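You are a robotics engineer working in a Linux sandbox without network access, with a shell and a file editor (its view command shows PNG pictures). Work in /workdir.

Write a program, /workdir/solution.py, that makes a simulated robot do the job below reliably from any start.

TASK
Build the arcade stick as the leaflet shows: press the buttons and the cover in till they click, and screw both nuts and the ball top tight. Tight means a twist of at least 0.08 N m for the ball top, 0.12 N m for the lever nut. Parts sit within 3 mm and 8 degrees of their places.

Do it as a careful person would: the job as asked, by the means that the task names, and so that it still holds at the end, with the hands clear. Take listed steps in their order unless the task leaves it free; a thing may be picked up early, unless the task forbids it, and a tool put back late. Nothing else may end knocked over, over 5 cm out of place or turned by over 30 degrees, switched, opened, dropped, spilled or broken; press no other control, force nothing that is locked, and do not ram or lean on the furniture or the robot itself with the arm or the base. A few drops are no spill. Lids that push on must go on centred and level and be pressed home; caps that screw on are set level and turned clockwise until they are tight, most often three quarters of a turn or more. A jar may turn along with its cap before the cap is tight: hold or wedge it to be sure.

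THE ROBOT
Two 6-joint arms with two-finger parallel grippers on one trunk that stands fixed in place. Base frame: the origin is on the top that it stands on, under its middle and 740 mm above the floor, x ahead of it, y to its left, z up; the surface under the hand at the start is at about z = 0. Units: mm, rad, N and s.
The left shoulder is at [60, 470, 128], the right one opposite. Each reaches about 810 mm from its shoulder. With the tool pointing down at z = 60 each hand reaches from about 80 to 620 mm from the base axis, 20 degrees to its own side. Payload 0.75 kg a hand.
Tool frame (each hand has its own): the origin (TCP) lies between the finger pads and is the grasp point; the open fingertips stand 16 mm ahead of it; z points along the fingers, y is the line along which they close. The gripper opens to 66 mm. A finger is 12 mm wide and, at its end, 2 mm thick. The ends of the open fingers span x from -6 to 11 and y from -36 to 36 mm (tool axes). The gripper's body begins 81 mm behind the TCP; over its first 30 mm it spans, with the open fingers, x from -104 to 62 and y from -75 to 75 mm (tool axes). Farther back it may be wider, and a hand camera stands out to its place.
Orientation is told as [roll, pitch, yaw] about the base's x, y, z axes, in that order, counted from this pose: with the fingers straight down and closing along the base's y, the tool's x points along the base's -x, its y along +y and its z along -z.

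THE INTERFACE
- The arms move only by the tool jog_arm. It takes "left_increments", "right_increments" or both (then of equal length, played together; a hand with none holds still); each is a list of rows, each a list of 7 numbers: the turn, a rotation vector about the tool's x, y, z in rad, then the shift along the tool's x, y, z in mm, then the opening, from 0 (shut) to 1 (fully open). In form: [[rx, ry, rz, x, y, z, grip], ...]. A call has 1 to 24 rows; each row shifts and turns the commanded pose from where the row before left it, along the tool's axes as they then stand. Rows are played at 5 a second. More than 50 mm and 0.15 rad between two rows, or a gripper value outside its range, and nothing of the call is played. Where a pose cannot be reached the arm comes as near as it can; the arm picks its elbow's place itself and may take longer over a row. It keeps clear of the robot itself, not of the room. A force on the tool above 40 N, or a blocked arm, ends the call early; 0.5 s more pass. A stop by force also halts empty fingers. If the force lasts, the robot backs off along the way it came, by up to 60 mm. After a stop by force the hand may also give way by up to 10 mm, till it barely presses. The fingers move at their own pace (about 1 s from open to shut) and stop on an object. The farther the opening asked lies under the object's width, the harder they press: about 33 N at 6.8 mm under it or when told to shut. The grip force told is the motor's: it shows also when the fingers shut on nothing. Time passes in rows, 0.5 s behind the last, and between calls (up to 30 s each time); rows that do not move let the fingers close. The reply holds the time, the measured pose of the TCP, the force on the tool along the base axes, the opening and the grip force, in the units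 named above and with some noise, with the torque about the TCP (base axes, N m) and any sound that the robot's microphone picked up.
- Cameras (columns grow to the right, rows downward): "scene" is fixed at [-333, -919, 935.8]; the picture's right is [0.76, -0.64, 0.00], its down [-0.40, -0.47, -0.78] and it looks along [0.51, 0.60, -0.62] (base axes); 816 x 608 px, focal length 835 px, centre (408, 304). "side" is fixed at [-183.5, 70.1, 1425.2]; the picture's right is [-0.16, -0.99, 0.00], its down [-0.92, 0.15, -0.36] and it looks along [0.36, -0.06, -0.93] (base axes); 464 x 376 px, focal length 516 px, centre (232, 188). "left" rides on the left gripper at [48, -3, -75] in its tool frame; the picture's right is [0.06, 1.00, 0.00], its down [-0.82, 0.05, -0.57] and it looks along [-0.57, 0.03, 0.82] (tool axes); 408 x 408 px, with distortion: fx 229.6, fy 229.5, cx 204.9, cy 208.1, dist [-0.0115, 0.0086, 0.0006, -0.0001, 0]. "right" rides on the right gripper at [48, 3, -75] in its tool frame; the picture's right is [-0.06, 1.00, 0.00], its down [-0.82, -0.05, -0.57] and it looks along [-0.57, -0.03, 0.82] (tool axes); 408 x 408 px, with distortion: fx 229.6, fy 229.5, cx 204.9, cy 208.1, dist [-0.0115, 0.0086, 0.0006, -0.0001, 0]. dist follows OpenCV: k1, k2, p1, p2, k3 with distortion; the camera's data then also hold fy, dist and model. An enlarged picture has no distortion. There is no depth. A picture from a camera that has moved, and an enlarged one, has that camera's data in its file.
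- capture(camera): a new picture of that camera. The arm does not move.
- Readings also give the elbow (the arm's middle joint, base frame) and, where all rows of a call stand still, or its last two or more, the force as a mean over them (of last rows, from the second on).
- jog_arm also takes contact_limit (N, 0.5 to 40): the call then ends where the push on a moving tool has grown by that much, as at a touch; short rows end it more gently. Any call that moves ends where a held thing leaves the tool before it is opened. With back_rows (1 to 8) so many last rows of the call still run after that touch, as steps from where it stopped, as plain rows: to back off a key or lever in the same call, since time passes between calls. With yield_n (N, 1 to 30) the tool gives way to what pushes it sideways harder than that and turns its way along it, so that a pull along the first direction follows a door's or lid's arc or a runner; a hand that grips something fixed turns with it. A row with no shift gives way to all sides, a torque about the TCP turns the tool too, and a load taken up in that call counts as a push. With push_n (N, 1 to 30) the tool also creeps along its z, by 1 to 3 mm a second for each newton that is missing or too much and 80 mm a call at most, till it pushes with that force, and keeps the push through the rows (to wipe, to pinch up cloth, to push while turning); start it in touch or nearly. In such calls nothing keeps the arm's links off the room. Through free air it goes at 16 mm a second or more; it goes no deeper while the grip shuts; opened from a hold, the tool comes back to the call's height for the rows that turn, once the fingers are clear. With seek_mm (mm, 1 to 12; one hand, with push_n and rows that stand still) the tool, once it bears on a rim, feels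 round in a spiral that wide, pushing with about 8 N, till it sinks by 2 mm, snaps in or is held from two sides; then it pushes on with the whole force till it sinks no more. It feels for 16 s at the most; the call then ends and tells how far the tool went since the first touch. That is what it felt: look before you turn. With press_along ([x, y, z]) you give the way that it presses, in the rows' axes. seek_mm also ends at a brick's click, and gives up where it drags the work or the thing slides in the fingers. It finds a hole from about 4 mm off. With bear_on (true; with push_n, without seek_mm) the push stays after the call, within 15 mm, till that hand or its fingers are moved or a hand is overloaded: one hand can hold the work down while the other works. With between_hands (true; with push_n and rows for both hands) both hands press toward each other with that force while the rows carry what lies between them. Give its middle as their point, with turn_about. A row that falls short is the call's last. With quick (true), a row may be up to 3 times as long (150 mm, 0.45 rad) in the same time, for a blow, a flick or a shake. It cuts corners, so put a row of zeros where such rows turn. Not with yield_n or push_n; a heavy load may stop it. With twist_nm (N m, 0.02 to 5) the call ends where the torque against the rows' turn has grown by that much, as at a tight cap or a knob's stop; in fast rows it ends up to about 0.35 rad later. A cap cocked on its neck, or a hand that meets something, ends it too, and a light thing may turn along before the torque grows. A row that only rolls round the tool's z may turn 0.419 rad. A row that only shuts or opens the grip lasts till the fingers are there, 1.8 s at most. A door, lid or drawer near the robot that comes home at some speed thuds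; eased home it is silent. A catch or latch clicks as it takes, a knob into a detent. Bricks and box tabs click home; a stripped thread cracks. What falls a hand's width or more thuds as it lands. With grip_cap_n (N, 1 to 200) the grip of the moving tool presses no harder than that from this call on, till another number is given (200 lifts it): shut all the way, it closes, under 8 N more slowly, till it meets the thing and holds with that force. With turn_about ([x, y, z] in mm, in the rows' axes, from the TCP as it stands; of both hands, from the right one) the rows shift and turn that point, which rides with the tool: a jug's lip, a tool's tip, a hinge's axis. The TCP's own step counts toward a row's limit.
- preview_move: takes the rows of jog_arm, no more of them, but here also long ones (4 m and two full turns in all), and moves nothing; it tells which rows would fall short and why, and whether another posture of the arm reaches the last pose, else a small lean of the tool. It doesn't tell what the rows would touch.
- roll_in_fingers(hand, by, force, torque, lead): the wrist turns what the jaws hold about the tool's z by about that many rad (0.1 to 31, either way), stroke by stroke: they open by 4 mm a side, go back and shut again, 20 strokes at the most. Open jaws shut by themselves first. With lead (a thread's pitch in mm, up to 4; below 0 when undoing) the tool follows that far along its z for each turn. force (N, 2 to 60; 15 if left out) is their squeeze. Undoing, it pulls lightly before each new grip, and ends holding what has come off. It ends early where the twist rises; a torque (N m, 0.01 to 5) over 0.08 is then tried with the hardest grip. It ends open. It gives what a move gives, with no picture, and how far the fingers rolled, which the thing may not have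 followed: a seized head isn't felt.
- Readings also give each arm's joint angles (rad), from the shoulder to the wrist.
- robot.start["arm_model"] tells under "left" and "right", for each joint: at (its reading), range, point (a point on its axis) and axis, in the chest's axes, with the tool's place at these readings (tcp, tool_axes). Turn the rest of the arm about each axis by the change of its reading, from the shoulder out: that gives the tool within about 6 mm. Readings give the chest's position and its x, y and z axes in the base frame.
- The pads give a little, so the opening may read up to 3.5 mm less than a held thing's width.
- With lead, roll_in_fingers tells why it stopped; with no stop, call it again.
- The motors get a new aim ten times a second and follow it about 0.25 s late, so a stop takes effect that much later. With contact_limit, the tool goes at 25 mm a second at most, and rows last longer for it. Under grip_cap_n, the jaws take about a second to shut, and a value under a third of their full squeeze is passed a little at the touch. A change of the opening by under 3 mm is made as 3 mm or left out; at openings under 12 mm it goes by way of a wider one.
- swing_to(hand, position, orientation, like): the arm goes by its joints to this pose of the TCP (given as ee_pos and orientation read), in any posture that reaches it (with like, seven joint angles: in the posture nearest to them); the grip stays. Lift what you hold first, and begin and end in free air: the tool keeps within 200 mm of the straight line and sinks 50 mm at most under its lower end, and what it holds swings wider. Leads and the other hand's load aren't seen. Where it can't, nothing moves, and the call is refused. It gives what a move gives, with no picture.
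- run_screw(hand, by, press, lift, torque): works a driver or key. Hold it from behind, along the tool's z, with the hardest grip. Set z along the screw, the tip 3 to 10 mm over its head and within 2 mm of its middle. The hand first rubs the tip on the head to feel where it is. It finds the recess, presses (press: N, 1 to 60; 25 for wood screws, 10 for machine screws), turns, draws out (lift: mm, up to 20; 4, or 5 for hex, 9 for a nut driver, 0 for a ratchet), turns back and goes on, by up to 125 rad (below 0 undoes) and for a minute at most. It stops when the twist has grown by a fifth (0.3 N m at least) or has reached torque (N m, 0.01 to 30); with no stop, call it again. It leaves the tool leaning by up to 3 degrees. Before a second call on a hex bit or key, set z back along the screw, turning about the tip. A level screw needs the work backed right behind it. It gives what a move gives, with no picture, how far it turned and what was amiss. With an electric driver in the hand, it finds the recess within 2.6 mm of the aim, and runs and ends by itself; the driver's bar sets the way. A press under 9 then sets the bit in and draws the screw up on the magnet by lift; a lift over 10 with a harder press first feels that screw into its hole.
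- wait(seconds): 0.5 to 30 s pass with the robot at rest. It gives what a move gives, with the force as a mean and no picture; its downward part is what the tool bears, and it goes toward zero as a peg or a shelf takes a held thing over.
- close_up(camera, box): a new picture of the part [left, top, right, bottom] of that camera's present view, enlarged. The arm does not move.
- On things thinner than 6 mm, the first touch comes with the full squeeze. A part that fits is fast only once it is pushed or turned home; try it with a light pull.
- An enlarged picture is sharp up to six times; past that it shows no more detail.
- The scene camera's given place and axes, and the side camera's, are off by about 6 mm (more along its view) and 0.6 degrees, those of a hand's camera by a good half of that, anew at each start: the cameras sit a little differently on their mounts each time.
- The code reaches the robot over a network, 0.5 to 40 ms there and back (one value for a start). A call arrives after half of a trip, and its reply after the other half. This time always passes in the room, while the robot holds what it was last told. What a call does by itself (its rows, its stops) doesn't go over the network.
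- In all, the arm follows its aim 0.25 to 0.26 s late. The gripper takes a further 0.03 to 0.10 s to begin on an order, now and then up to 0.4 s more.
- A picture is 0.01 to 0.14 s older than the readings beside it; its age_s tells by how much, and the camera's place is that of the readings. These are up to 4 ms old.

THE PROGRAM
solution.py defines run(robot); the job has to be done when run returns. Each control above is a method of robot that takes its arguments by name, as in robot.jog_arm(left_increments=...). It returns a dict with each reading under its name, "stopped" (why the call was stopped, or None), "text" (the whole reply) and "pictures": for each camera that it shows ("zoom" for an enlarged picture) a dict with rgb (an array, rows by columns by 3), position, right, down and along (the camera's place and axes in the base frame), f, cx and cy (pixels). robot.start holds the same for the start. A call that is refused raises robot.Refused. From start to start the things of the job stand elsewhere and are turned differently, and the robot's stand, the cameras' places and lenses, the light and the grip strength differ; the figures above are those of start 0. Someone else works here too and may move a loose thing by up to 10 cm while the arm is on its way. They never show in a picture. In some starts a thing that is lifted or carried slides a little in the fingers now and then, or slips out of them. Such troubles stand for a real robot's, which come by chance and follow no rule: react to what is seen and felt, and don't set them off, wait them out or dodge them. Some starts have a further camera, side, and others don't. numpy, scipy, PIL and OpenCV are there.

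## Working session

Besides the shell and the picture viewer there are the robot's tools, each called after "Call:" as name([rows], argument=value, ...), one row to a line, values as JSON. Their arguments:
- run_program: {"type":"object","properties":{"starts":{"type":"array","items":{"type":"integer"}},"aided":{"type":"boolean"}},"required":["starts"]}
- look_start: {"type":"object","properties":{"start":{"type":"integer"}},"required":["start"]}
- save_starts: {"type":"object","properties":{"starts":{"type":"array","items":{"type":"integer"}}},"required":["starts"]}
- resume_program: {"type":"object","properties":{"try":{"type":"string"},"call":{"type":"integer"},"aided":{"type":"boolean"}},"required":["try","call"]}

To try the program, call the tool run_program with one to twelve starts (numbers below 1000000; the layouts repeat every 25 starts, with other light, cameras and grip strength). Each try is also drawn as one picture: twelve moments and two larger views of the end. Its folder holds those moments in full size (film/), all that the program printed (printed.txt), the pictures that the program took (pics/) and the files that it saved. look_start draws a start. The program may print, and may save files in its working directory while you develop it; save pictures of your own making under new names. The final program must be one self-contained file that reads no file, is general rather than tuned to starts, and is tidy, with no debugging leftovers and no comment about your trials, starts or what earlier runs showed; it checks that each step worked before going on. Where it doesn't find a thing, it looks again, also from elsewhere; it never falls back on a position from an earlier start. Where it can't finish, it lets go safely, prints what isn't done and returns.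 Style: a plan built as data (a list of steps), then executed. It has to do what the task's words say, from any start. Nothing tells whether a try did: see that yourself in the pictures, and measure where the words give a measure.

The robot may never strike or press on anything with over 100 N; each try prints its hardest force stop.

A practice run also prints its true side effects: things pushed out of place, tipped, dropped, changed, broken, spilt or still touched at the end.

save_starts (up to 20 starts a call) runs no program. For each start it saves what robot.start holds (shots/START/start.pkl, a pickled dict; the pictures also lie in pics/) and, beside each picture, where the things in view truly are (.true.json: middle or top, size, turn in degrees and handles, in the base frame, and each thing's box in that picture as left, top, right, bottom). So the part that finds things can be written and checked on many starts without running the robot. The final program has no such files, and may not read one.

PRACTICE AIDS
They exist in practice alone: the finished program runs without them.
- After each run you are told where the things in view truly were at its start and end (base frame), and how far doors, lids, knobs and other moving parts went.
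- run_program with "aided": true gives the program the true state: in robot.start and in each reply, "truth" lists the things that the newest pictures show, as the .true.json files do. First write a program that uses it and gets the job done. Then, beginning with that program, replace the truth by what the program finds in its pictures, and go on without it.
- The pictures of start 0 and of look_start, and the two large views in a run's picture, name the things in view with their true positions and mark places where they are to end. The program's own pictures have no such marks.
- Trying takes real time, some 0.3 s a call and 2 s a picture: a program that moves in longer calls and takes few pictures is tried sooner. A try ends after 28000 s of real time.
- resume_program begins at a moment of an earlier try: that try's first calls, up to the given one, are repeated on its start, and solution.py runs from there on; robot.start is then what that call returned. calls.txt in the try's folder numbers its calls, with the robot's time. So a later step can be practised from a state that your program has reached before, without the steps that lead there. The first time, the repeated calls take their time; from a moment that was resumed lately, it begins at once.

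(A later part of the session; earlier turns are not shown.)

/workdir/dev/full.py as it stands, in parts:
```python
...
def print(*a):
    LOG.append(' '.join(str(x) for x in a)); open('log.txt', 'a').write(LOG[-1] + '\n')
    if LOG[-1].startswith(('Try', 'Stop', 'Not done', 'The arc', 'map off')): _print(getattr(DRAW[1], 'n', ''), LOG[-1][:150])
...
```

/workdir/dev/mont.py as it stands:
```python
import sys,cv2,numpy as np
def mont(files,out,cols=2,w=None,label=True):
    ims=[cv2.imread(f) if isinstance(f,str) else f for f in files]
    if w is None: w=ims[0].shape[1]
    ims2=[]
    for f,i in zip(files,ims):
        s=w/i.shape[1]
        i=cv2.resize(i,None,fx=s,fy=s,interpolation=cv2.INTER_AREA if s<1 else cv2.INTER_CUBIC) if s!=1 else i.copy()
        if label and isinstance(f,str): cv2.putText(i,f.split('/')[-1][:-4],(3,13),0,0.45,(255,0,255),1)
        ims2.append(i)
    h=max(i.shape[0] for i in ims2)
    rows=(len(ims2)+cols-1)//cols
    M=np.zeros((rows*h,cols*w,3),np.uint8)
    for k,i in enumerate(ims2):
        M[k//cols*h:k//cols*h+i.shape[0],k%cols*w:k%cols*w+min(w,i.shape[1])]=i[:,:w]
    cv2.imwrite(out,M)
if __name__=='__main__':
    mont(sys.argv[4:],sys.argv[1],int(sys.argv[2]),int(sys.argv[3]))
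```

```bash
cd /workdir; cat src/h_fit.py src/i_job.py
```

```text
# ---------------------------------------------------------------- fitting parts to the case

RELAY_COST = 14.0
AIMS = [(0, 0), (0, 0), (1.3, 0), (-1.3, 0), (0, 1.1), (0, -1.1)]
TWIST_MARGIN = 0.12
THREAD_PITCH = 1.0


@dataclass
class Step:
    kind: Kind
    method: str             # lay, click or screw
    seat: np.ndarray        # on the case, or on the part named as the base
    entry: float            # how far over the seat the part first meets anything
    release: float = 0.0    # how far over the seat the fingers let go
    base: Kind = None
    twist: float = 0.0      # what a screwed part is tightened to
    stroke: float = 0.0     # how far the wrist may turn there


class Fitter(Juggler):
    """Brings parts to their seats, fastens them and checks them."""

    def seat_of(self, step):
        bases = [thing.pose for thing in self.room.fitted if thing.kind is step.base]
        return bases[0] @ step.seat if bases else step.seat

    def seating(self, hand, step, in_hand):
        """The best turn of a part on its seat, as a cost and the part's pose on the case."""
        form, seat = step.kind.form, self.room.case @ self.seat_of(step)
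        tips = carry(seat @ inverse(in_hand), UP * TIP)[2]
        if tips < CASE_HEIGHT - 8 and lean_of(in_hand) > 25 * DEG:     # the fingers would not fit into the pocket
            return np.inf, None
        cost, placed = self.placing(hand, form.grip.width, in_hand, seat, np.arange(0, 6.28, form.symmetry or 15 * DEG),
                                    (max(step.release, CASE_HEIGHT + 3 - tips), step.entry + 30), step.stroke)
        return cost, None if placed is None else inverse(self.room.case) @ placed

    def onward(self, step, grasp):
        """What it takes to get a part from a grasp to its seat."""
        held = Thing(step.kind, inverse(grasp.on_part), grip=grasp.grip)
        if held.from_top:
            return min(self.seating(grasp.hand, step, held.pose)[0], RELAY_COST)
        return RELAY_COST + min([40] + [take.cost for take in self.takes(self.other(grasp.hand), held)])

    def choices(self, step):
        """Grasps of the parts for a step, the best first."""
        found, onward = [], {}
        for lean in LEANS:
            while found and found[0][0] < np.abs(lean) @ LEAN_COST + 2:
                yield found.pop(0)[1]
            for thing, hand in product(self.room.parts(step.kind), self.hands):
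                for grasp in self.grasps(hand, thing, lean):
                    key = hand, *np.round(grasp.on_part[0 if step.kind.form.symmetry else 2:3, :3], 2).flat
                    if key not in onward:
                        onward[key] = self.onward(step, grasp)
                    found.append((grasp.cost + onward[key] + 20 * max(0.0, 0.2 - thing.merit), grasp))
            found.sort(key=lambda entry: entry[0])
        yield from (grasp for _, grasp in found)

    def take(self, step):
        """Picks up a part for a step."""
        self.search(step.kind)
        for grasp in islice(self.choices(step), 40):
            if grasp.hand.permits(grasp.postures):
                note("grasp", grasp.hand.side, grasp.thing.place, grasp.cost, grasp.opening, lean_of(grasp.on_part) / DEG, True)
                return self.pick(grasp)
        thing = self.room.parts(step.kind)[0]
        self.examine(step.kind, thing.middle)
        raise Trouble(f"the fingers find no room round the {step.kind.name}")

    def fetch(self, step):
        """Leaves the busy hand holding the part of a step so that it can seat it."""
        form = step.kind.form
        upright = [inverse(form.grip.tool(yaw)) for yaw in form.grip.yaws[:2]]
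        for _ in range(6):
            if self.busy.held is None:
                self.take(step)
            hand, held = self.busy, self.busy.held
            if step.kind is BALL:
                self.orient_ball(hand)
            if (held.sure or step.kind is BALL) and not held.from_top:
                self.hand_over(hand)
            elif held.sure and self.seating(hand, step, held.pose)[0] < RELAY_COST + 4:
                return
            else:
                self.put_down(hand, min(self.hands, key=lambda hand: min(self.seating(hand, step, way)[0] for way in upright)))
        raise Trouble(f"no hand gets a good hold of the {step.kind.name}")

    def find_case(self, hand, view, seated=None):
        """The pose of the case as this hand's camera sees it; a part that is held, or just seated, hides some of it."""
        room = self.room
        covers = [] if seated is None else [(seated.pose, seated.kind.form.solids)]
        covers += [(inverse(room.case) @ hand.pose @ hand.held.pose, hand.held.kind.form.solids)] if hand.held else []
        into, sigma = inverse(view.pose) @ room.case, (4, 4, 2, 0.2 * DEG, 0.2 * DEG, 1 * DEG)
        fit = fit_case(view, into, sigma, CLOSE_SEARCH[2:], room.fitted, covers)
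        if fit.share < 0.6 or length((fit.seen - into)[:3, 3]) > 2.5:
            starts = [fit.seen] + [into @ shift(*spot) for spot in spots(12, 0)[::2]]
            fit = max((fit_case(view, start, sigma, CLOSE_SEARCH, room.fitted, covers) for start in starts), key=lambda fit: fit.share)
        change = twist_of(inverse(into) @ fit.seen)
        note("  case", change[:3], change[3:] / DEG, fit.matched, fit.tried)
        if fit.share < (0.4 if length((fit.seen - into)[:3, 3]) < 5 else 0.55):
            raise CaseLost("the case is not where it was")
        room.place_case(view.pose @ fit.seen)
        return view.pose @ fit.seen

    def hover(self, hand, step):
        """Brings the held part high over its seat; gives its pose there on the case."""
        placed = self.seating(hand, step, hand.held.pose)[1]
        if placed is None:
            raise Trouble(f"the {hand.side} hand cannot seat the {step.kind.name}")
        self.travel(hand, hand.reach(raised(self.room.case @ placed, step.entry + 30) @ inverse(hand.held.pose)))
        self.feel(hand, (0.5, 0.5, 0.5))
        return placed

    def line_up(self, hand, step, placed, aim):
        """Brings the held part just over its seat; gives the pose of the tool with the part seated."""
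        case = self.find_case(hand, hand.look())
        for tolerance in (0.6, 0.7, 0.8, 1.0, 1.2):
            hand.go(hand.line(raised(case @ placed, step.entry + 3.5) @ inverse(hand.held.pose) @ shift(*aim, 0), 8))
            case = self.find_case(hand, hand.look())
            tool = case @ placed @ inverse(hand.held.pose) @ shift(*aim, 0)
            note("off", hand.miss(tool) - UP * step.entry)
            if length(hand.miss(tool)[:2]) < tolerance:
                break
        return tool

    def sink(self, hand, step, tool):
        """Lowers the part into its seat; tells whether it went in."""
        for depth in np.linspace(step.entry, step.release, int((step.entry - step.release) / 9) + 2)[1:]:
            hand.follow(hand.line(raised(tool, depth - 1), 3))
            note("down", depth, hand.miss(tool), hand.reading("force"))
            if hand.miss(tool)[2] > depth + 2.5:
                return False
        return True

    def start_thread(self, hand, step, tool):
        """Turns the part on its thread under a light push; a pull tells whether the thread has taken."""
        hand.follow(hand.line(raised(tool, step.entry - 4), 2))
        note("touch", hand.miss(tool), hand.reading("force"))
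        axis, path = shift(*(tool @ hand.held.pose)[:3, 3]), [hand.joints]
        for t in eased(step.stroke / 0.13):
            turned = axis @ level(0, 0, step.entry - 4, -t * step.stroke) @ inverse(axis) @ tool
            path.append(hand.joints_for(turned, path[-1]))
        hand.follow(path[1:])
        low = hand.pose
        note("turned", hand.miss(turned), hand.reading("force"))
        for pull in (2.0, 4.0, 7.0):
            hand.follow(hand.line(raised(low, pull), 2))
            note("pulled", hand.miss(low), hand.reading("force"))
            if hand.reading("force")[2] < -8:
                hand.follow(hand.line(low, 2))
                return True
        return False

    def insert(self, hand, step):
        """Leaves the held part on its seat, or started on its thread; gives its pose on the case."""
        for aim in AIMS:
            placed = self.hover(hand, step)
            tool = self.line_up(hand, step, placed, aim)
            if (self.start_thread if step.method == "screw" else self.sink)(hand, step, tool):
                self.let_go(hand, step.entry - step.release + 30)
                return placed
            hand.follow(hand.line(raised(pose(hand.pose[:3, :3], tool[:3, 3]), step.entry + 8), 6))
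        hand.held.sure = False
        raise Trouble(f"the {step.kind.name} does not go onto its seat")

    def stand_over(self, place):
        """Brings open fingers straight over a place; those of the busy hand, if it gets there."""
        for hand, spin in product((self.busy, self.other(self.busy)), (0, 30, -30, 60, -60, 120, -120, 180)):
            high, low = (hand.reach(tool_pose(place + UP * height, yaw_of(hand.pose) + spin * DEG)) for height in (45, 12))
            if high is not None and low is not None and self.gap(hand, [high], FULL_OPENING) > 10:
                self.take_turn(hand)
                hand.jaws = 1.0
                self.travel(hand, high)
                return hand
        raise Trouble("no hand gets over the seat")

    def inspect(self, step, placed):
        """Looks at a seat; gives the pose on the case of the part that is there, or None."""
        form = step.kind.form
        hand = self.stand_over(carry(self.room.case @ placed, UP * max(form.height, -placed[2, 3])))
        case = self.find_case(hand, hand.look(), Thing(step.kind, placed))
        view = hand.look(AHEAD_BOX)
        into = inverse(view.pose) @ case
        covers = [(into @ place, solids) for place, solids in self.room.on_case()]
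        covers += [(into, [CASE_BODY])] * (step.kind is not BOARD)
        heights = np.arange(0, (step.entry if step.method == "screw" else 0) + 1, 2.5)
        fit = max((search_form(view, form, into @ raised(placed, height), loose_sigma(form, 0.2 * DEG), 2, covers)
                   for height in heights), key=lambda fit: fit.matched)
        note("seated", twist_of(inverse(into @ placed) @ fit.seen) / [1, 1, 1, DEG, DEG, DEG], fit.matched, fit.tried,
             step.kind.has_colour(*colours_of(view, form, fit.seen)))
        doubt = (0.2, 0.2, 6) if step.method == "screw" else (2, 2, 0.3)
        return inverse(into) @ weigh(form, fit.seen, into @ placed, doubt) if fit.share > 0.5 else None

    def snapped(self):
        return any(hand.snaps for hand in self.hands)

    def press(self, hand, step, placed):
        """Presses on the part with shut fingers till it snaps in."""
        top = carry(self.room.case @ placed, UP * step.kind.form.height)
        tool = pose(hand.pose[:3, :3], top) @ shift(-PAD_MIDDLE, 0, -TIP)
        hand.set_opening(0)
        hand.settle(raised(tool, 9), 1.8)
        hand.follow(hand.line(raised(tool, -2), 3))
        for force in (9, 15, 21, 26, 31):
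            if not self.snapped():
                hand.push(force - 6, force)
                note("push", force, hand.miss(tool), hand.reading("force"), hand.snaps)
        hand.go(hand.line(raised(tool, 25), 10))
        if not self.snapped():
            raise Trouble(f"the {step.kind.name} did not click")

    def screw(self, hand, step, placed):
        """Runs a started part down its thread and tightens it."""
        form, opening = step.kind.form, step.kind.form.grip.width + 8
        # The wrist's axis stands a little off the thread's, which keeps the part away from the edge of the pads.
        middle = np.array([np.cos(step.stroke / 2), np.sin(step.stroke / 2), 0])
        on_part = tool_pose(UP * (TIP + 3.5), 0) @ shift(*middle * -5 * max(0.0, middle[0]))
        turned = self.seating(hand, step, inverse(on_part))[1]
        if turned is None:
            raise Trouble(f"the {hand.side} hand cannot turn the {step.kind.name}")
        hand.jaws = opening / FULL_OPENING
        over = step.entry + form.height
        self.travel(hand, hand.reach(raised(self.room.case @ turned @ on_part, over + 6)))
        tool = self.find_case(hand, hand.look(), Thing(step.kind, placed)) @ turned @ on_part
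        left = (inverse(self.seat_of(step)) @ placed)[2, 3]
        hand.settle(raised(tool, over), 1.3)
        hand.settle(raised(tool, max(left, 0)), 1.3, 5.0, (1, 1, 0.5))
        hand.relax()
        wrist = hand.joints[5]
        while left > -5:
            goal = raised(tool, max(left, 0))
            note("left", left, hand.miss(goal), hand.reading("force"))
            if length(hand.miss(goal)[:2]) > 4:
                raise Trouble(f"the fingers have wandered off the {step.kind.name}")
            angle = hand.strokes(step.stroke, goal[:3, 3])
            note("     ", angle, hand.miss(goal), hand.reading("force"), hand.reading("wrist_torque")[2], hand.width)
            if not hand.holds(form.grip):
                raise Trouble(f"the {step.kind.name} is not between the fingers")
            hand.wind_back(wrist, opening)
            if angle is None:
                tight = hand.tighten(step.twist + TWIST_MARGIN) and hand.holds(form.grip)
                hand.wind_back(hand.joints[5] if tight else wrist, opening)
                if tight:
                    hand.rise(over + 10, 7.0)
                    return
            left -= THREAD_PITCH * (angle or 1.0) / (2 * np.pi)
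        raise Trouble(f"the {step.kind.name} does not get tight")


# ---------------------------------------------------------------- the job

ATTEMPTS = 10


class Job(Fitter):
    """Works through a plan, and gets over mishaps on the way."""

    def get_clear(self, hand):
        """Opens a hand that has nothing proper in its fingers, and lifts it off the work."""
        with suppress(Trouble):
            hand.set_opening(0 if hand.held else max(hand.width + 8, 30))
        if hand.empty():
            hand.held = None
        if self.gap(hand, [hand.joints], hand.width, hand.held) < 15 or hand.pose[2, 3] < 70:
            hand.rise(50)

    def recover(self, trouble, kind, seated):
        """Gets the hand clear, and finds again what is lost."""
        hand = self.busy
        place = hand.pose[:3, 3] * (1, 1, 0)
        with suppress(Trouble):
            self.get_clear(hand)
        if isinstance(trouble, CaseLost):
            self.search_for_case(hand)
        if hand.held is None and self.missing(kind) > seated:
            self.look_round(place + UP * self.room.top(place), kind)

    def carry_out(self, step):
        placed, troubles = None, []
        for hand in self.hands:
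            hand.snaps = 0
        for _ in range(ATTEMPTS):
            try:
                if placed is None:
                    self.fetch(step)
                    placed = self.insert(self.busy, step)
                found = self.inspect(step, placed)
                if found is None:
                    placed = None
                    raise Trouble(f"the {step.kind.name} is not on its seat")
                if step.method != "lay":
                    (self.press if step.method == "click" else self.screw)(self.busy, step, found)
                self.room.fitted.append(Thing(step.kind, found if step.method == "lay" else placed))
                return
            except Trouble as trouble:
                print(f"Trying again: {trouble}")
                if self.busy.held and str(trouble) in troubles:
                    self.busy.held.sure = False     # it is then laid down and taken anew
                troubles.append(str(trouble))
                with suppress(Trouble):
                    self.recover(trouble, step.kind, placed is not None)
        raise Defeat(f"the {step.kind.name} could not be fitted")

    def withdraw(self):
        """Sets down what is still held, and takes both hands away from the work."""
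        for hand in self.busy, self.other(self.busy):
            with suppress(Trouble):
                if hand.held is not None:
                    self.put_down(hand, hand)
            with suppress(Trouble):
                self.park(hand)


def note(*words):
    pass


def seat(spot, z):
    return level(*spot, z)


LEVER_SPOT, BOARD_SPOT = (LEVER_POCKET.x, LEVER_POCKET.y), (BOARD_POCKET.x, BOARD_POCKET.y)
PLAN = ([Step(BOARD, "lay", seat(BOARD_SPOT, -23.2), 23), Step(COVER, "click", seat(BOARD_SPOT, -7), 7, 3)]
        + [Step(WHITE, "click", seat(hole, -17), 17, 6) for hole in SMALL_HOLES]
        + [Step(kind, "click", seat(hole, -17), 17, 6)
           for kind, hole in zip((RED, RED, YELLOW, YELLOW, GREEN, GREEN, BLUE, BLUE), LARGE_HOLES)]
        + [Step(LEVER, "lay", seat(LEVER_SPOT, -27.2), 27.2)]
        + [Step(NUT, "screw", seat(stud, 2.2), 5, twist=0.12, stroke=4 * ROLL_STEP) for stud in STUDS]
        + [Step(kind, "lay", shift(0, 0, 29.3), 40, base=LEVER) for kind in (SLEEVE, DISC)]
        + [Step(BALL, "screw", shift(0, 0, 61.3), 8, base=LEVER, twist=0.08, stroke=10 * ROLL_STEP)])


def run(robot):
    job = Job(robot)
    try:
        job.calibrate()
        job.survey()
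        for step in PLAN:
            job.carry_out(step)
    except (Trouble, Defeat, robot.Refused) as reason:
        print(f"Stopped: {reason}")
    job.withdraw()
    left = [step.kind.name for step in PLAN[len(job.room.fitted):]]
    print(f"Not done: {', '.join(left)}" if left else "The arcade stick is built.")
```

```bash
cd /workdir; for f in harness dbg full guard drop r2 z4 off sv2; do echo "#### $f"; cat dev/$f.py; done; cat dev/build.sh
```

```text
#### harness


import pickle, time, os, sys, traceback
np.set_printoptions(precision=2, suppress=True, linewidth=200)
class Counter:
    def __init__(self, robot, n=0):
        self._r, self.n, self.start, self.Refused = robot, n, robot.start, getattr(robot, 'Refused', Exception)
        self.trace = open('trace.txt', 'w')
    def __getattr__(self, name):
        f = getattr(self._r, name)
        def call(**k):
            self.n += 1
            t0 = time.time(); r = f(**k); dt = time.time() - t0; gap = t0 - self.__dict__.get('last', t0); self.last = time.time()
            self.trace.write(f'[{gap:.1f}+{dt:.1f}s c={r.get("clock")}] ')
            if name == 'preview_move':
                self.trace.write(f"{self.n} {name} {r['text'][:150]!r}\n")
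            elif name not in ('capture', 'close_up'):
                side = k.get('hand') or ('left' if 'left_increments' in k else 'right')
                t = r.get('text', '')
                extra = [l for l in t.split('\n') if l and not l.startswith(('left_', 'right_', 'clock', 'chest'))]
                self.trace.write(f"{self.n} {name} {side} rows={len(k.get(side + '_increments', []))} p={r[side + '_ee_pos']} F={r[side + '_force']} w={r[side + '_width']} g={r[side + '_finger_force']} stop={r['stopped']} {extra}\n")
            else:
                self.trace.write(f"{self.n} {name} {k}\n")
            self.trace.flush()
            return r
        return call
def _names():
    return {id(v): k for k, v in globals().items() if isinstance(v, (Kind, Form)) or (isinstance(v, type) and v.__module__ == Kind.__module__)} | {id(k.form): k.name for k in KINDS}
def dump(obj, f):
    names = _names()
    class P(pickle.Pickler):
        def persistent_id(self, o): return 'ROBOT' if isinstance(o, Counter) else names.get(id(o))
    with open(f, 'wb') as o: P(o).dump(obj)
def undump(f, robot=None):
    forms = {k.name: k.form for k in KINDS}
    class U(pickle.Unpickler):
        def persistent_load(self, k): return robot if k == 'ROBOT' else forms.get(k) or globals()[k]
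    return U(open(f, 'rb')).load()
def checkpoint(job, label=''):
    robot = job.hands[0].robot
    for h in job.hands: h.reply = {k: v for k, v in h.reply.items() if k != 'pictures'}
    dump(job, f'ck_{robot.n}.pkl'); label and print(f'[ck {robot.n}] {label}')
def restore(robot, name, n):
    robot = Counter(robot, n)
    return undump(f'/workdir/runs/{name}/ck_{n}.pkl', robot)
def overlay(view, items, name):
    s = 2
    im = cv2.resize(view.rgb[:, :, ::-1], None, fx=s, fy=s, interpolation=cv2.INTER_CUBIC)
    for rows, seen in items:
        for p in (view.pixels(carry(seen, rows[:, :3])) + .5) * s - .5:
            cv2.circle(im, (int(p[0] + .5), int(p[1] + .5)), 1, (255, 0, 255), -1)
    cv2.imwrite(name + '.jpg', im)
#### dbg

_fit_edges = fit_edges
DRAW = [False, 0]
PENDING = {}
def fit_edges(view, edges, prior, sigma, reaches, start=None):
    fit = _fit_edges(view, edges, prior, sigma, reaches, start)
    if DRAW[0] and sys._getframe(2).f_code.co_name not in ('detect', 'fit_together'):
        if not hasattr(view, 'name'): view.name = f'o{DRAW[1].n:04d}'
        if fit.share > getattr(view, 'best', -1):
            view.best = fit.share; PENDING[view.name] = view, [(edges(fit.seen), fit.seen)]
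    return fit
def flush():
    for name, (view, items) in PENDING.items(): overlay(view, items, name)
    PENDING.clear()
_checkpoint = checkpoint
def checkpoint(job, label=''):
    flush(); _checkpoint(job, label)
def upgrade(job, draw=True):
    job.__class__ = Job
    for h in job.hands: h.jaws = getattr(h, 'jaws', getattr(h, 'grip', 1.0))
    job.room.tones = Room().tones | getattr(job.room, 'tones', {})
    DRAW[:] = draw, job.hands[0].robot
    return job
def note(*words):
    if words[0] == 'lag': return open('lag.txt', 'a').write(' '.join(str(w) for w in (getattr(DRAW[1], "n", ""), *words)) + '\n')
    print(f'{getattr(DRAW[1], "n", "")}  ', *[round(float(w), 2) if isinstance(w, (float, np.floating)) else w for w in words])
def steps(job, ks):
    for k in ks:
        print(f'== step {k} {PLAN[k].kind.name}'); t = time.time()
        job.carry_out(PLAN[k])
        checkpoint(job, f'step {k} done, {time.time() - t:.0f} s real, clock {job.busy.reply["clock"]}')
def light(view):
    v = copy(view); v.free = v.free.astype(np.uint8); del v.smooth, v.tones, v.glare; return v
def heavy(v):
    v.free = v.free.astype(np.float32); v.smooth = cv2.GaussianBlur(v.rgb.astype(np.float32), (0, 0), 0.6) + 20; v.tones = np.log(v.smooth) @ TONES; v.glare = cv2.erode(np.float32(v.smooth.min(2) > 262), np.ones((3, 3))); return v
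_locate = locate
def locate(views, form, place, bodies):
    t = time.time(); ev, score, found = _locate(views, form, place, bodies)
    if DRAW[0]:
        dump(([light(v) for v in views], form, place, bodies, found), f'ex_{DRAW[1].n}.pkl'); ims = []
        for v in views:
            seen = inverse(v.pose) @ found; overlay(v, [(showing_edges(v, form, seen, in_frame(v.pose, bodies)), seen)], '_t'); ims.append(cv2.resize(cv2.imread('_t.jpg'), (500, 500), interpolation=cv2.INTER_AREA))
        cv2.imwrite(f'x{DRAW[1].n:04d}{int(form.radius)}.jpg', np.hstack(ims)); note('  locate time', time.time() - t)
    return ev, score, found
_follow_up = Finder.follow_up
def _fu(job, views, kind, near, tried):
    if DRAW[0]: dump(([light(v) for v in views], kind, near, job.room), f'fu_{DRAW[1].n}.pkl'); cv2.imwrite(f'f{DRAW[1].n:04d}.jpg', views[0].rgb[:, :, ::-1])
    return _follow_up(job, views, kind, near, tried)
Finder.follow_up = _fu
#### full
_run = run
_carry = Job.carry_out
def _step(job, step):
    k = PLAN.index(step) if False else [s is step for s in PLAN].index(True)
    if k == 0:
        DRAW[:] = True, job.hands[0].robot
        n = [t.kind for t in job.room.loose]
        print('map off:', {kind.name: n.count(kind) for kind in KINDS if n.count(kind) != kind.count})
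        checkpoint(job, 'surveyed')
    print(f'== step {k} {step.kind.name}'); t = time.time()
    _carry(job, step)
    checkpoint(job, f'step {k} done, {time.time() - t:.0f} s real, clock {job.busy.reply["clock"]}')
Job.carry_out = _step
_print = print
LOG = []
def print(*a):
    LOG.append(' '.join(str(x) for x in a)); open('log.txt', 'a').write(LOG[-1] + '\n')
    if LOG[-1].startswith(('Try', 'Stop', 'Not done', 'The arc', 'map off')): _print(getattr(DRAW[1], 'n', ''), LOG[-1][:150])
def run(robot):
    _run(Counter(robot))
_recover = Job.recover
def _rec(job, *a):
    checkpoint(job, 'trouble'); _recover(job, *a)
Job.recover = _rec
#### guard

_dev_run = run
def run(robot):
    try: _dev_run(robot)
    except Exception as e:
        open('log.txt', 'a').write(traceback.format_exc()); _print('CRASH', repr(e)[:200])
#### drop

RNG = np.random.default_rng()
TO_DROP = []
_hover = Fitter.hover
def _drop_hover(job, hand, step):
    if step in [s for s in TO_DROP if s is step]:
        TO_DROP[:] = [s for s in TO_DROP if s is not step]
        goal = raised(job.room.case @ job.seating(hand, step, hand.held.pose)[1], step.entry + 30) @ inverse(hand.held.pose)
        t = RNG.uniform(0, 0.8); here = hand.pose
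        p = here[:3, 3] * (1 - t) + goal[:3, 3] * t; p[2] = max(p[2], 60 + job.room.top(p) + step.kind.form.grip.height, 100 if abs(p[1]) < 240 else 0) + RNG.uniform(0, 30)
        for _ in range(30):
            j = hand.reach(tool_pose(p, yaw_of(here) + RNG.uniform(-.5, .5), RNG.uniform(-.3, .3) if step.kind is BALL else RNG.choice([-1, 1]) * RNG.uniform(.3, .9)))
            if j is not None and job.gap(hand, [j], hand.width, hand.held) > 8: job.travel(hand, j); break
        print('Try DROP', step.kind.name, 'at', hand.pose[:3, 3], lean_of(hand.pose) / DEG)
        hand.set_opening(66)
    return _hover(job, hand, step)
Step.__eq__ = lambda a, b: a is b
Fitter.hover = _drop_hover
def drop_steps(job, ks, drops):
    TO_DROP[:] = [PLAN[k] for k in drops]
    for k in ks:
        try: job.carry_out(PLAN[k])
        except Defeat as d:
            print('Stopped', d)
            with suppress(Trouble):
                if job.busy.held: job.put_down(job.busy, job.busy)
_choices = Fitter.choices
def _only_last(job, step):
    last = job.room.parts(step.kind)[-1]
    return (g for g in _choices(job, step) if g.thing is last or step in TO_DROP)
Fitter.choices = _only_last
#### r2

def run(robot):
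    job = Job(Counter(robot)); job.calibrate(); job.survey(); upgrade(job); checkpoint(job, 'surveyed')
    group = int(abs(robot.start['left_ee_pos'][1] * 10) + abs(robot.start['right_ee_pos'][0] * 10) + RNG.integers(2)) % 2
    ks = [0, 1, 2, int(RNG.choice([5, 7])), int(RNG.choice([9, 11]))] if group else [13, 14, 16, 17, 18]
    drop_steps(job, ks, ks)
    job.withdraw()
#### z4
exec(open('/workdir/dev/off.py').read()); exec(open('/workdir/dev/dbg.py').read())
ims=[]
for f in sys.argv[1:]:
    views,kind,near,room=undump(f); v=heavy(views[0]); w=room.tones[kind]
    a=resemblance(v.tones,w); im=v.rgb[:,:,::-1].copy()
    S=room.strays(v,kind); print(f,kind.name,w,S)
    for k,p in enumerate(S):
        cv2.circle(im,tuple(int(x) for x in v.pixels(carry(inverse(v.pose),p))),14,(255,0,255) if k else (255,255,0),1)
    ims+=[cv2.resize(im,(408,408)),cv2.resize(np.uint8(255*a)[:,:,None].repeat(3,2),(408,408))]
mont(ims,'/workdir/v/a.png',4)
#### off
# offline access to checkpoints and pictures of a dev run
import sys, glob, json; sys.path.insert(0, '/workdir/dev')
exec(open('/workdir/dev/sol.py').read()); exec(open('/workdir/dev/harness.py').read())
from util import load, mont
def ck(run, n): return undump(f'/workdir/runs/{run}/ck_{n}.pkl')
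def pics(run): return sorted(glob.glob(f'/workdir/runs/{run}/pics/*.png'), key=lambda f: int(f.split('/')[-1].split('_')[0]))
def pic_of(run, n):
    "the picture taken at harness call n (full runs)"
    calls = [l.split('] ', 1)[1].split()[:2] for l in open(f'/workdir/runs/{run}/trace.txt')]
    ns = [int(a) for a, b in calls if b in ('capture', 'close_up')]
    fs = [f for f in pics(run) if not f.split('/')[-1].startswith('000')]
    return load(fs[len(fs) - len(ns) + ns.index(n)][:-4])
def drawn(view, items):
    overlay(view, items, '/workdir/v/_o'); return cv2.imread('/workdir/v/_o.jpg')
def vw(job, run, n, side, width=None):
    h=job.hands[side]; p=pic_of(run,n); h.joints=h.chain.solve(View(p).told@inverse(h.told_mount),h.joints)
    if width is None:
        import re
        for l in open(f'/workdir/runs/{run}/trace.txt'):
            w=l.split('] ',1)[1].split()
            if int(w[0])>n: break
            if w[2]==h.side: width=float(re.search(r' w=([\d.]+)',l)[1])
    h.width=width; return h.view_of(p)
def judged(view, rows, seen, reach=1.2, s=2):
    im = cv2.resize(view.rgb[:, :, ::-1], None, fx=s, fy=s, interpolation=cv2.INTER_CUBIC)
    px,nr=edge_pixels(view,rows,seen); off,tr=find_edges(view,px,nr,rows[:,6:],reach)
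    for p,o,t in zip((px+.5)*s-.5,off,tr):
        cv2.circle(im,(int(p[0]+.5),int(p[1]+.5)),2,(0,255,0) if t>.15 and abs(o)<reach/2 else (0,0,255) if t>.15 else (255,128,0),-1)
    return im
#### sv2
exec(open('/workdir/dev/sv.py').read())
import time
for s in sys.argv[1:]:
    run=s; job=first_ck(run); views=survey_views(run,job); room=job.room; old=room.loose; room.loose=[]; room.tones=Room().tones; t=time.time()
    for view in views: room.add(view, detect(view, KINDS, square(view.pose[:3, 3], 400)))
    n=[t.kind for t in room.loose]
    print(run,{kind.name: n.count(kind) for kind in KINDS if n.count(kind) != kind.count}, 'low',[(t.kind.name,round(t.score,2),round(t.sharpness,1)) for t in room.loose if t.score<.72], int(time.time()-t),flush=True)
#!/bin/bash
# usage: dev/build.sh [extra files appended]
cd /workdir; cat src/*.py "$@" > solution.py; cat src/*.py > dev/sol.py; python3 -m py_compile solution.py && wc -l solution.py
```

```bash
cd /workdir; ls runs/041_start121/f0*.jpg runs/040_*/f0*.jpg | tr '\n' ' '; python3 dev/mont.py v/a.png 3 500 runs/041_start121/f0*.jpg; grep -h "  held\|^[0-9]*   held" runs/041_*/log.txt | sed 's/.*\[//;s/\]//' | awk '{print $2}' | python3 -c "
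import sys,numpy as np
y=np.array([float(l) for l in sys.stdin]); print(len(y),np.percentile(y,[0,1,5,25,50,75,95,99,100]))"
```

```text
runs/040_start100/f0099.jpg runs/040_start101/f0096.jpg runs/040_start101/f0140.jpg runs/040_start101/f0197.jpg runs/040_start101/f0215.jpg runs/040_start101/f0266.jpg runs/040_start101/f0330.jpg runs/040_start101/f0332.jpg runs/040_start101/f0335.jpg runs/040_start102/f0097.jpg runs/040_start104/f0096.jpg runs/040_start104/f0107.jpg runs/040_start104/f0110.jpg runs/040_start104/f0153.jpg runs/040_start104/f0205.jpg runs/040_start107/f0096.jpg runs/040_start107/f0147.jpg runs/040_start108/f0099.jpg runs/040_start108/f0176.jpg runs/040_start108/f0248.jpg runs/040_start108/f0268.jpg runs/040_start108/f0276.jpg runs/040_start111/f0098.jpg runs/041_start121/f0117.jpg runs/041_start121/f0602.jpg runs/041_start121/f0621.jpg runs/041_start121/f0630.jpg runs/041_start121/f0655.jpg runs/041_start121/f0674.jpg runs/041_start121/f0732.jpg runs/041_start121/f0866.jpg 487 [-1.     -0.3614 -0.17   -0.07   -0.03    0.025   0.19    0.3814  1.93  ]
```

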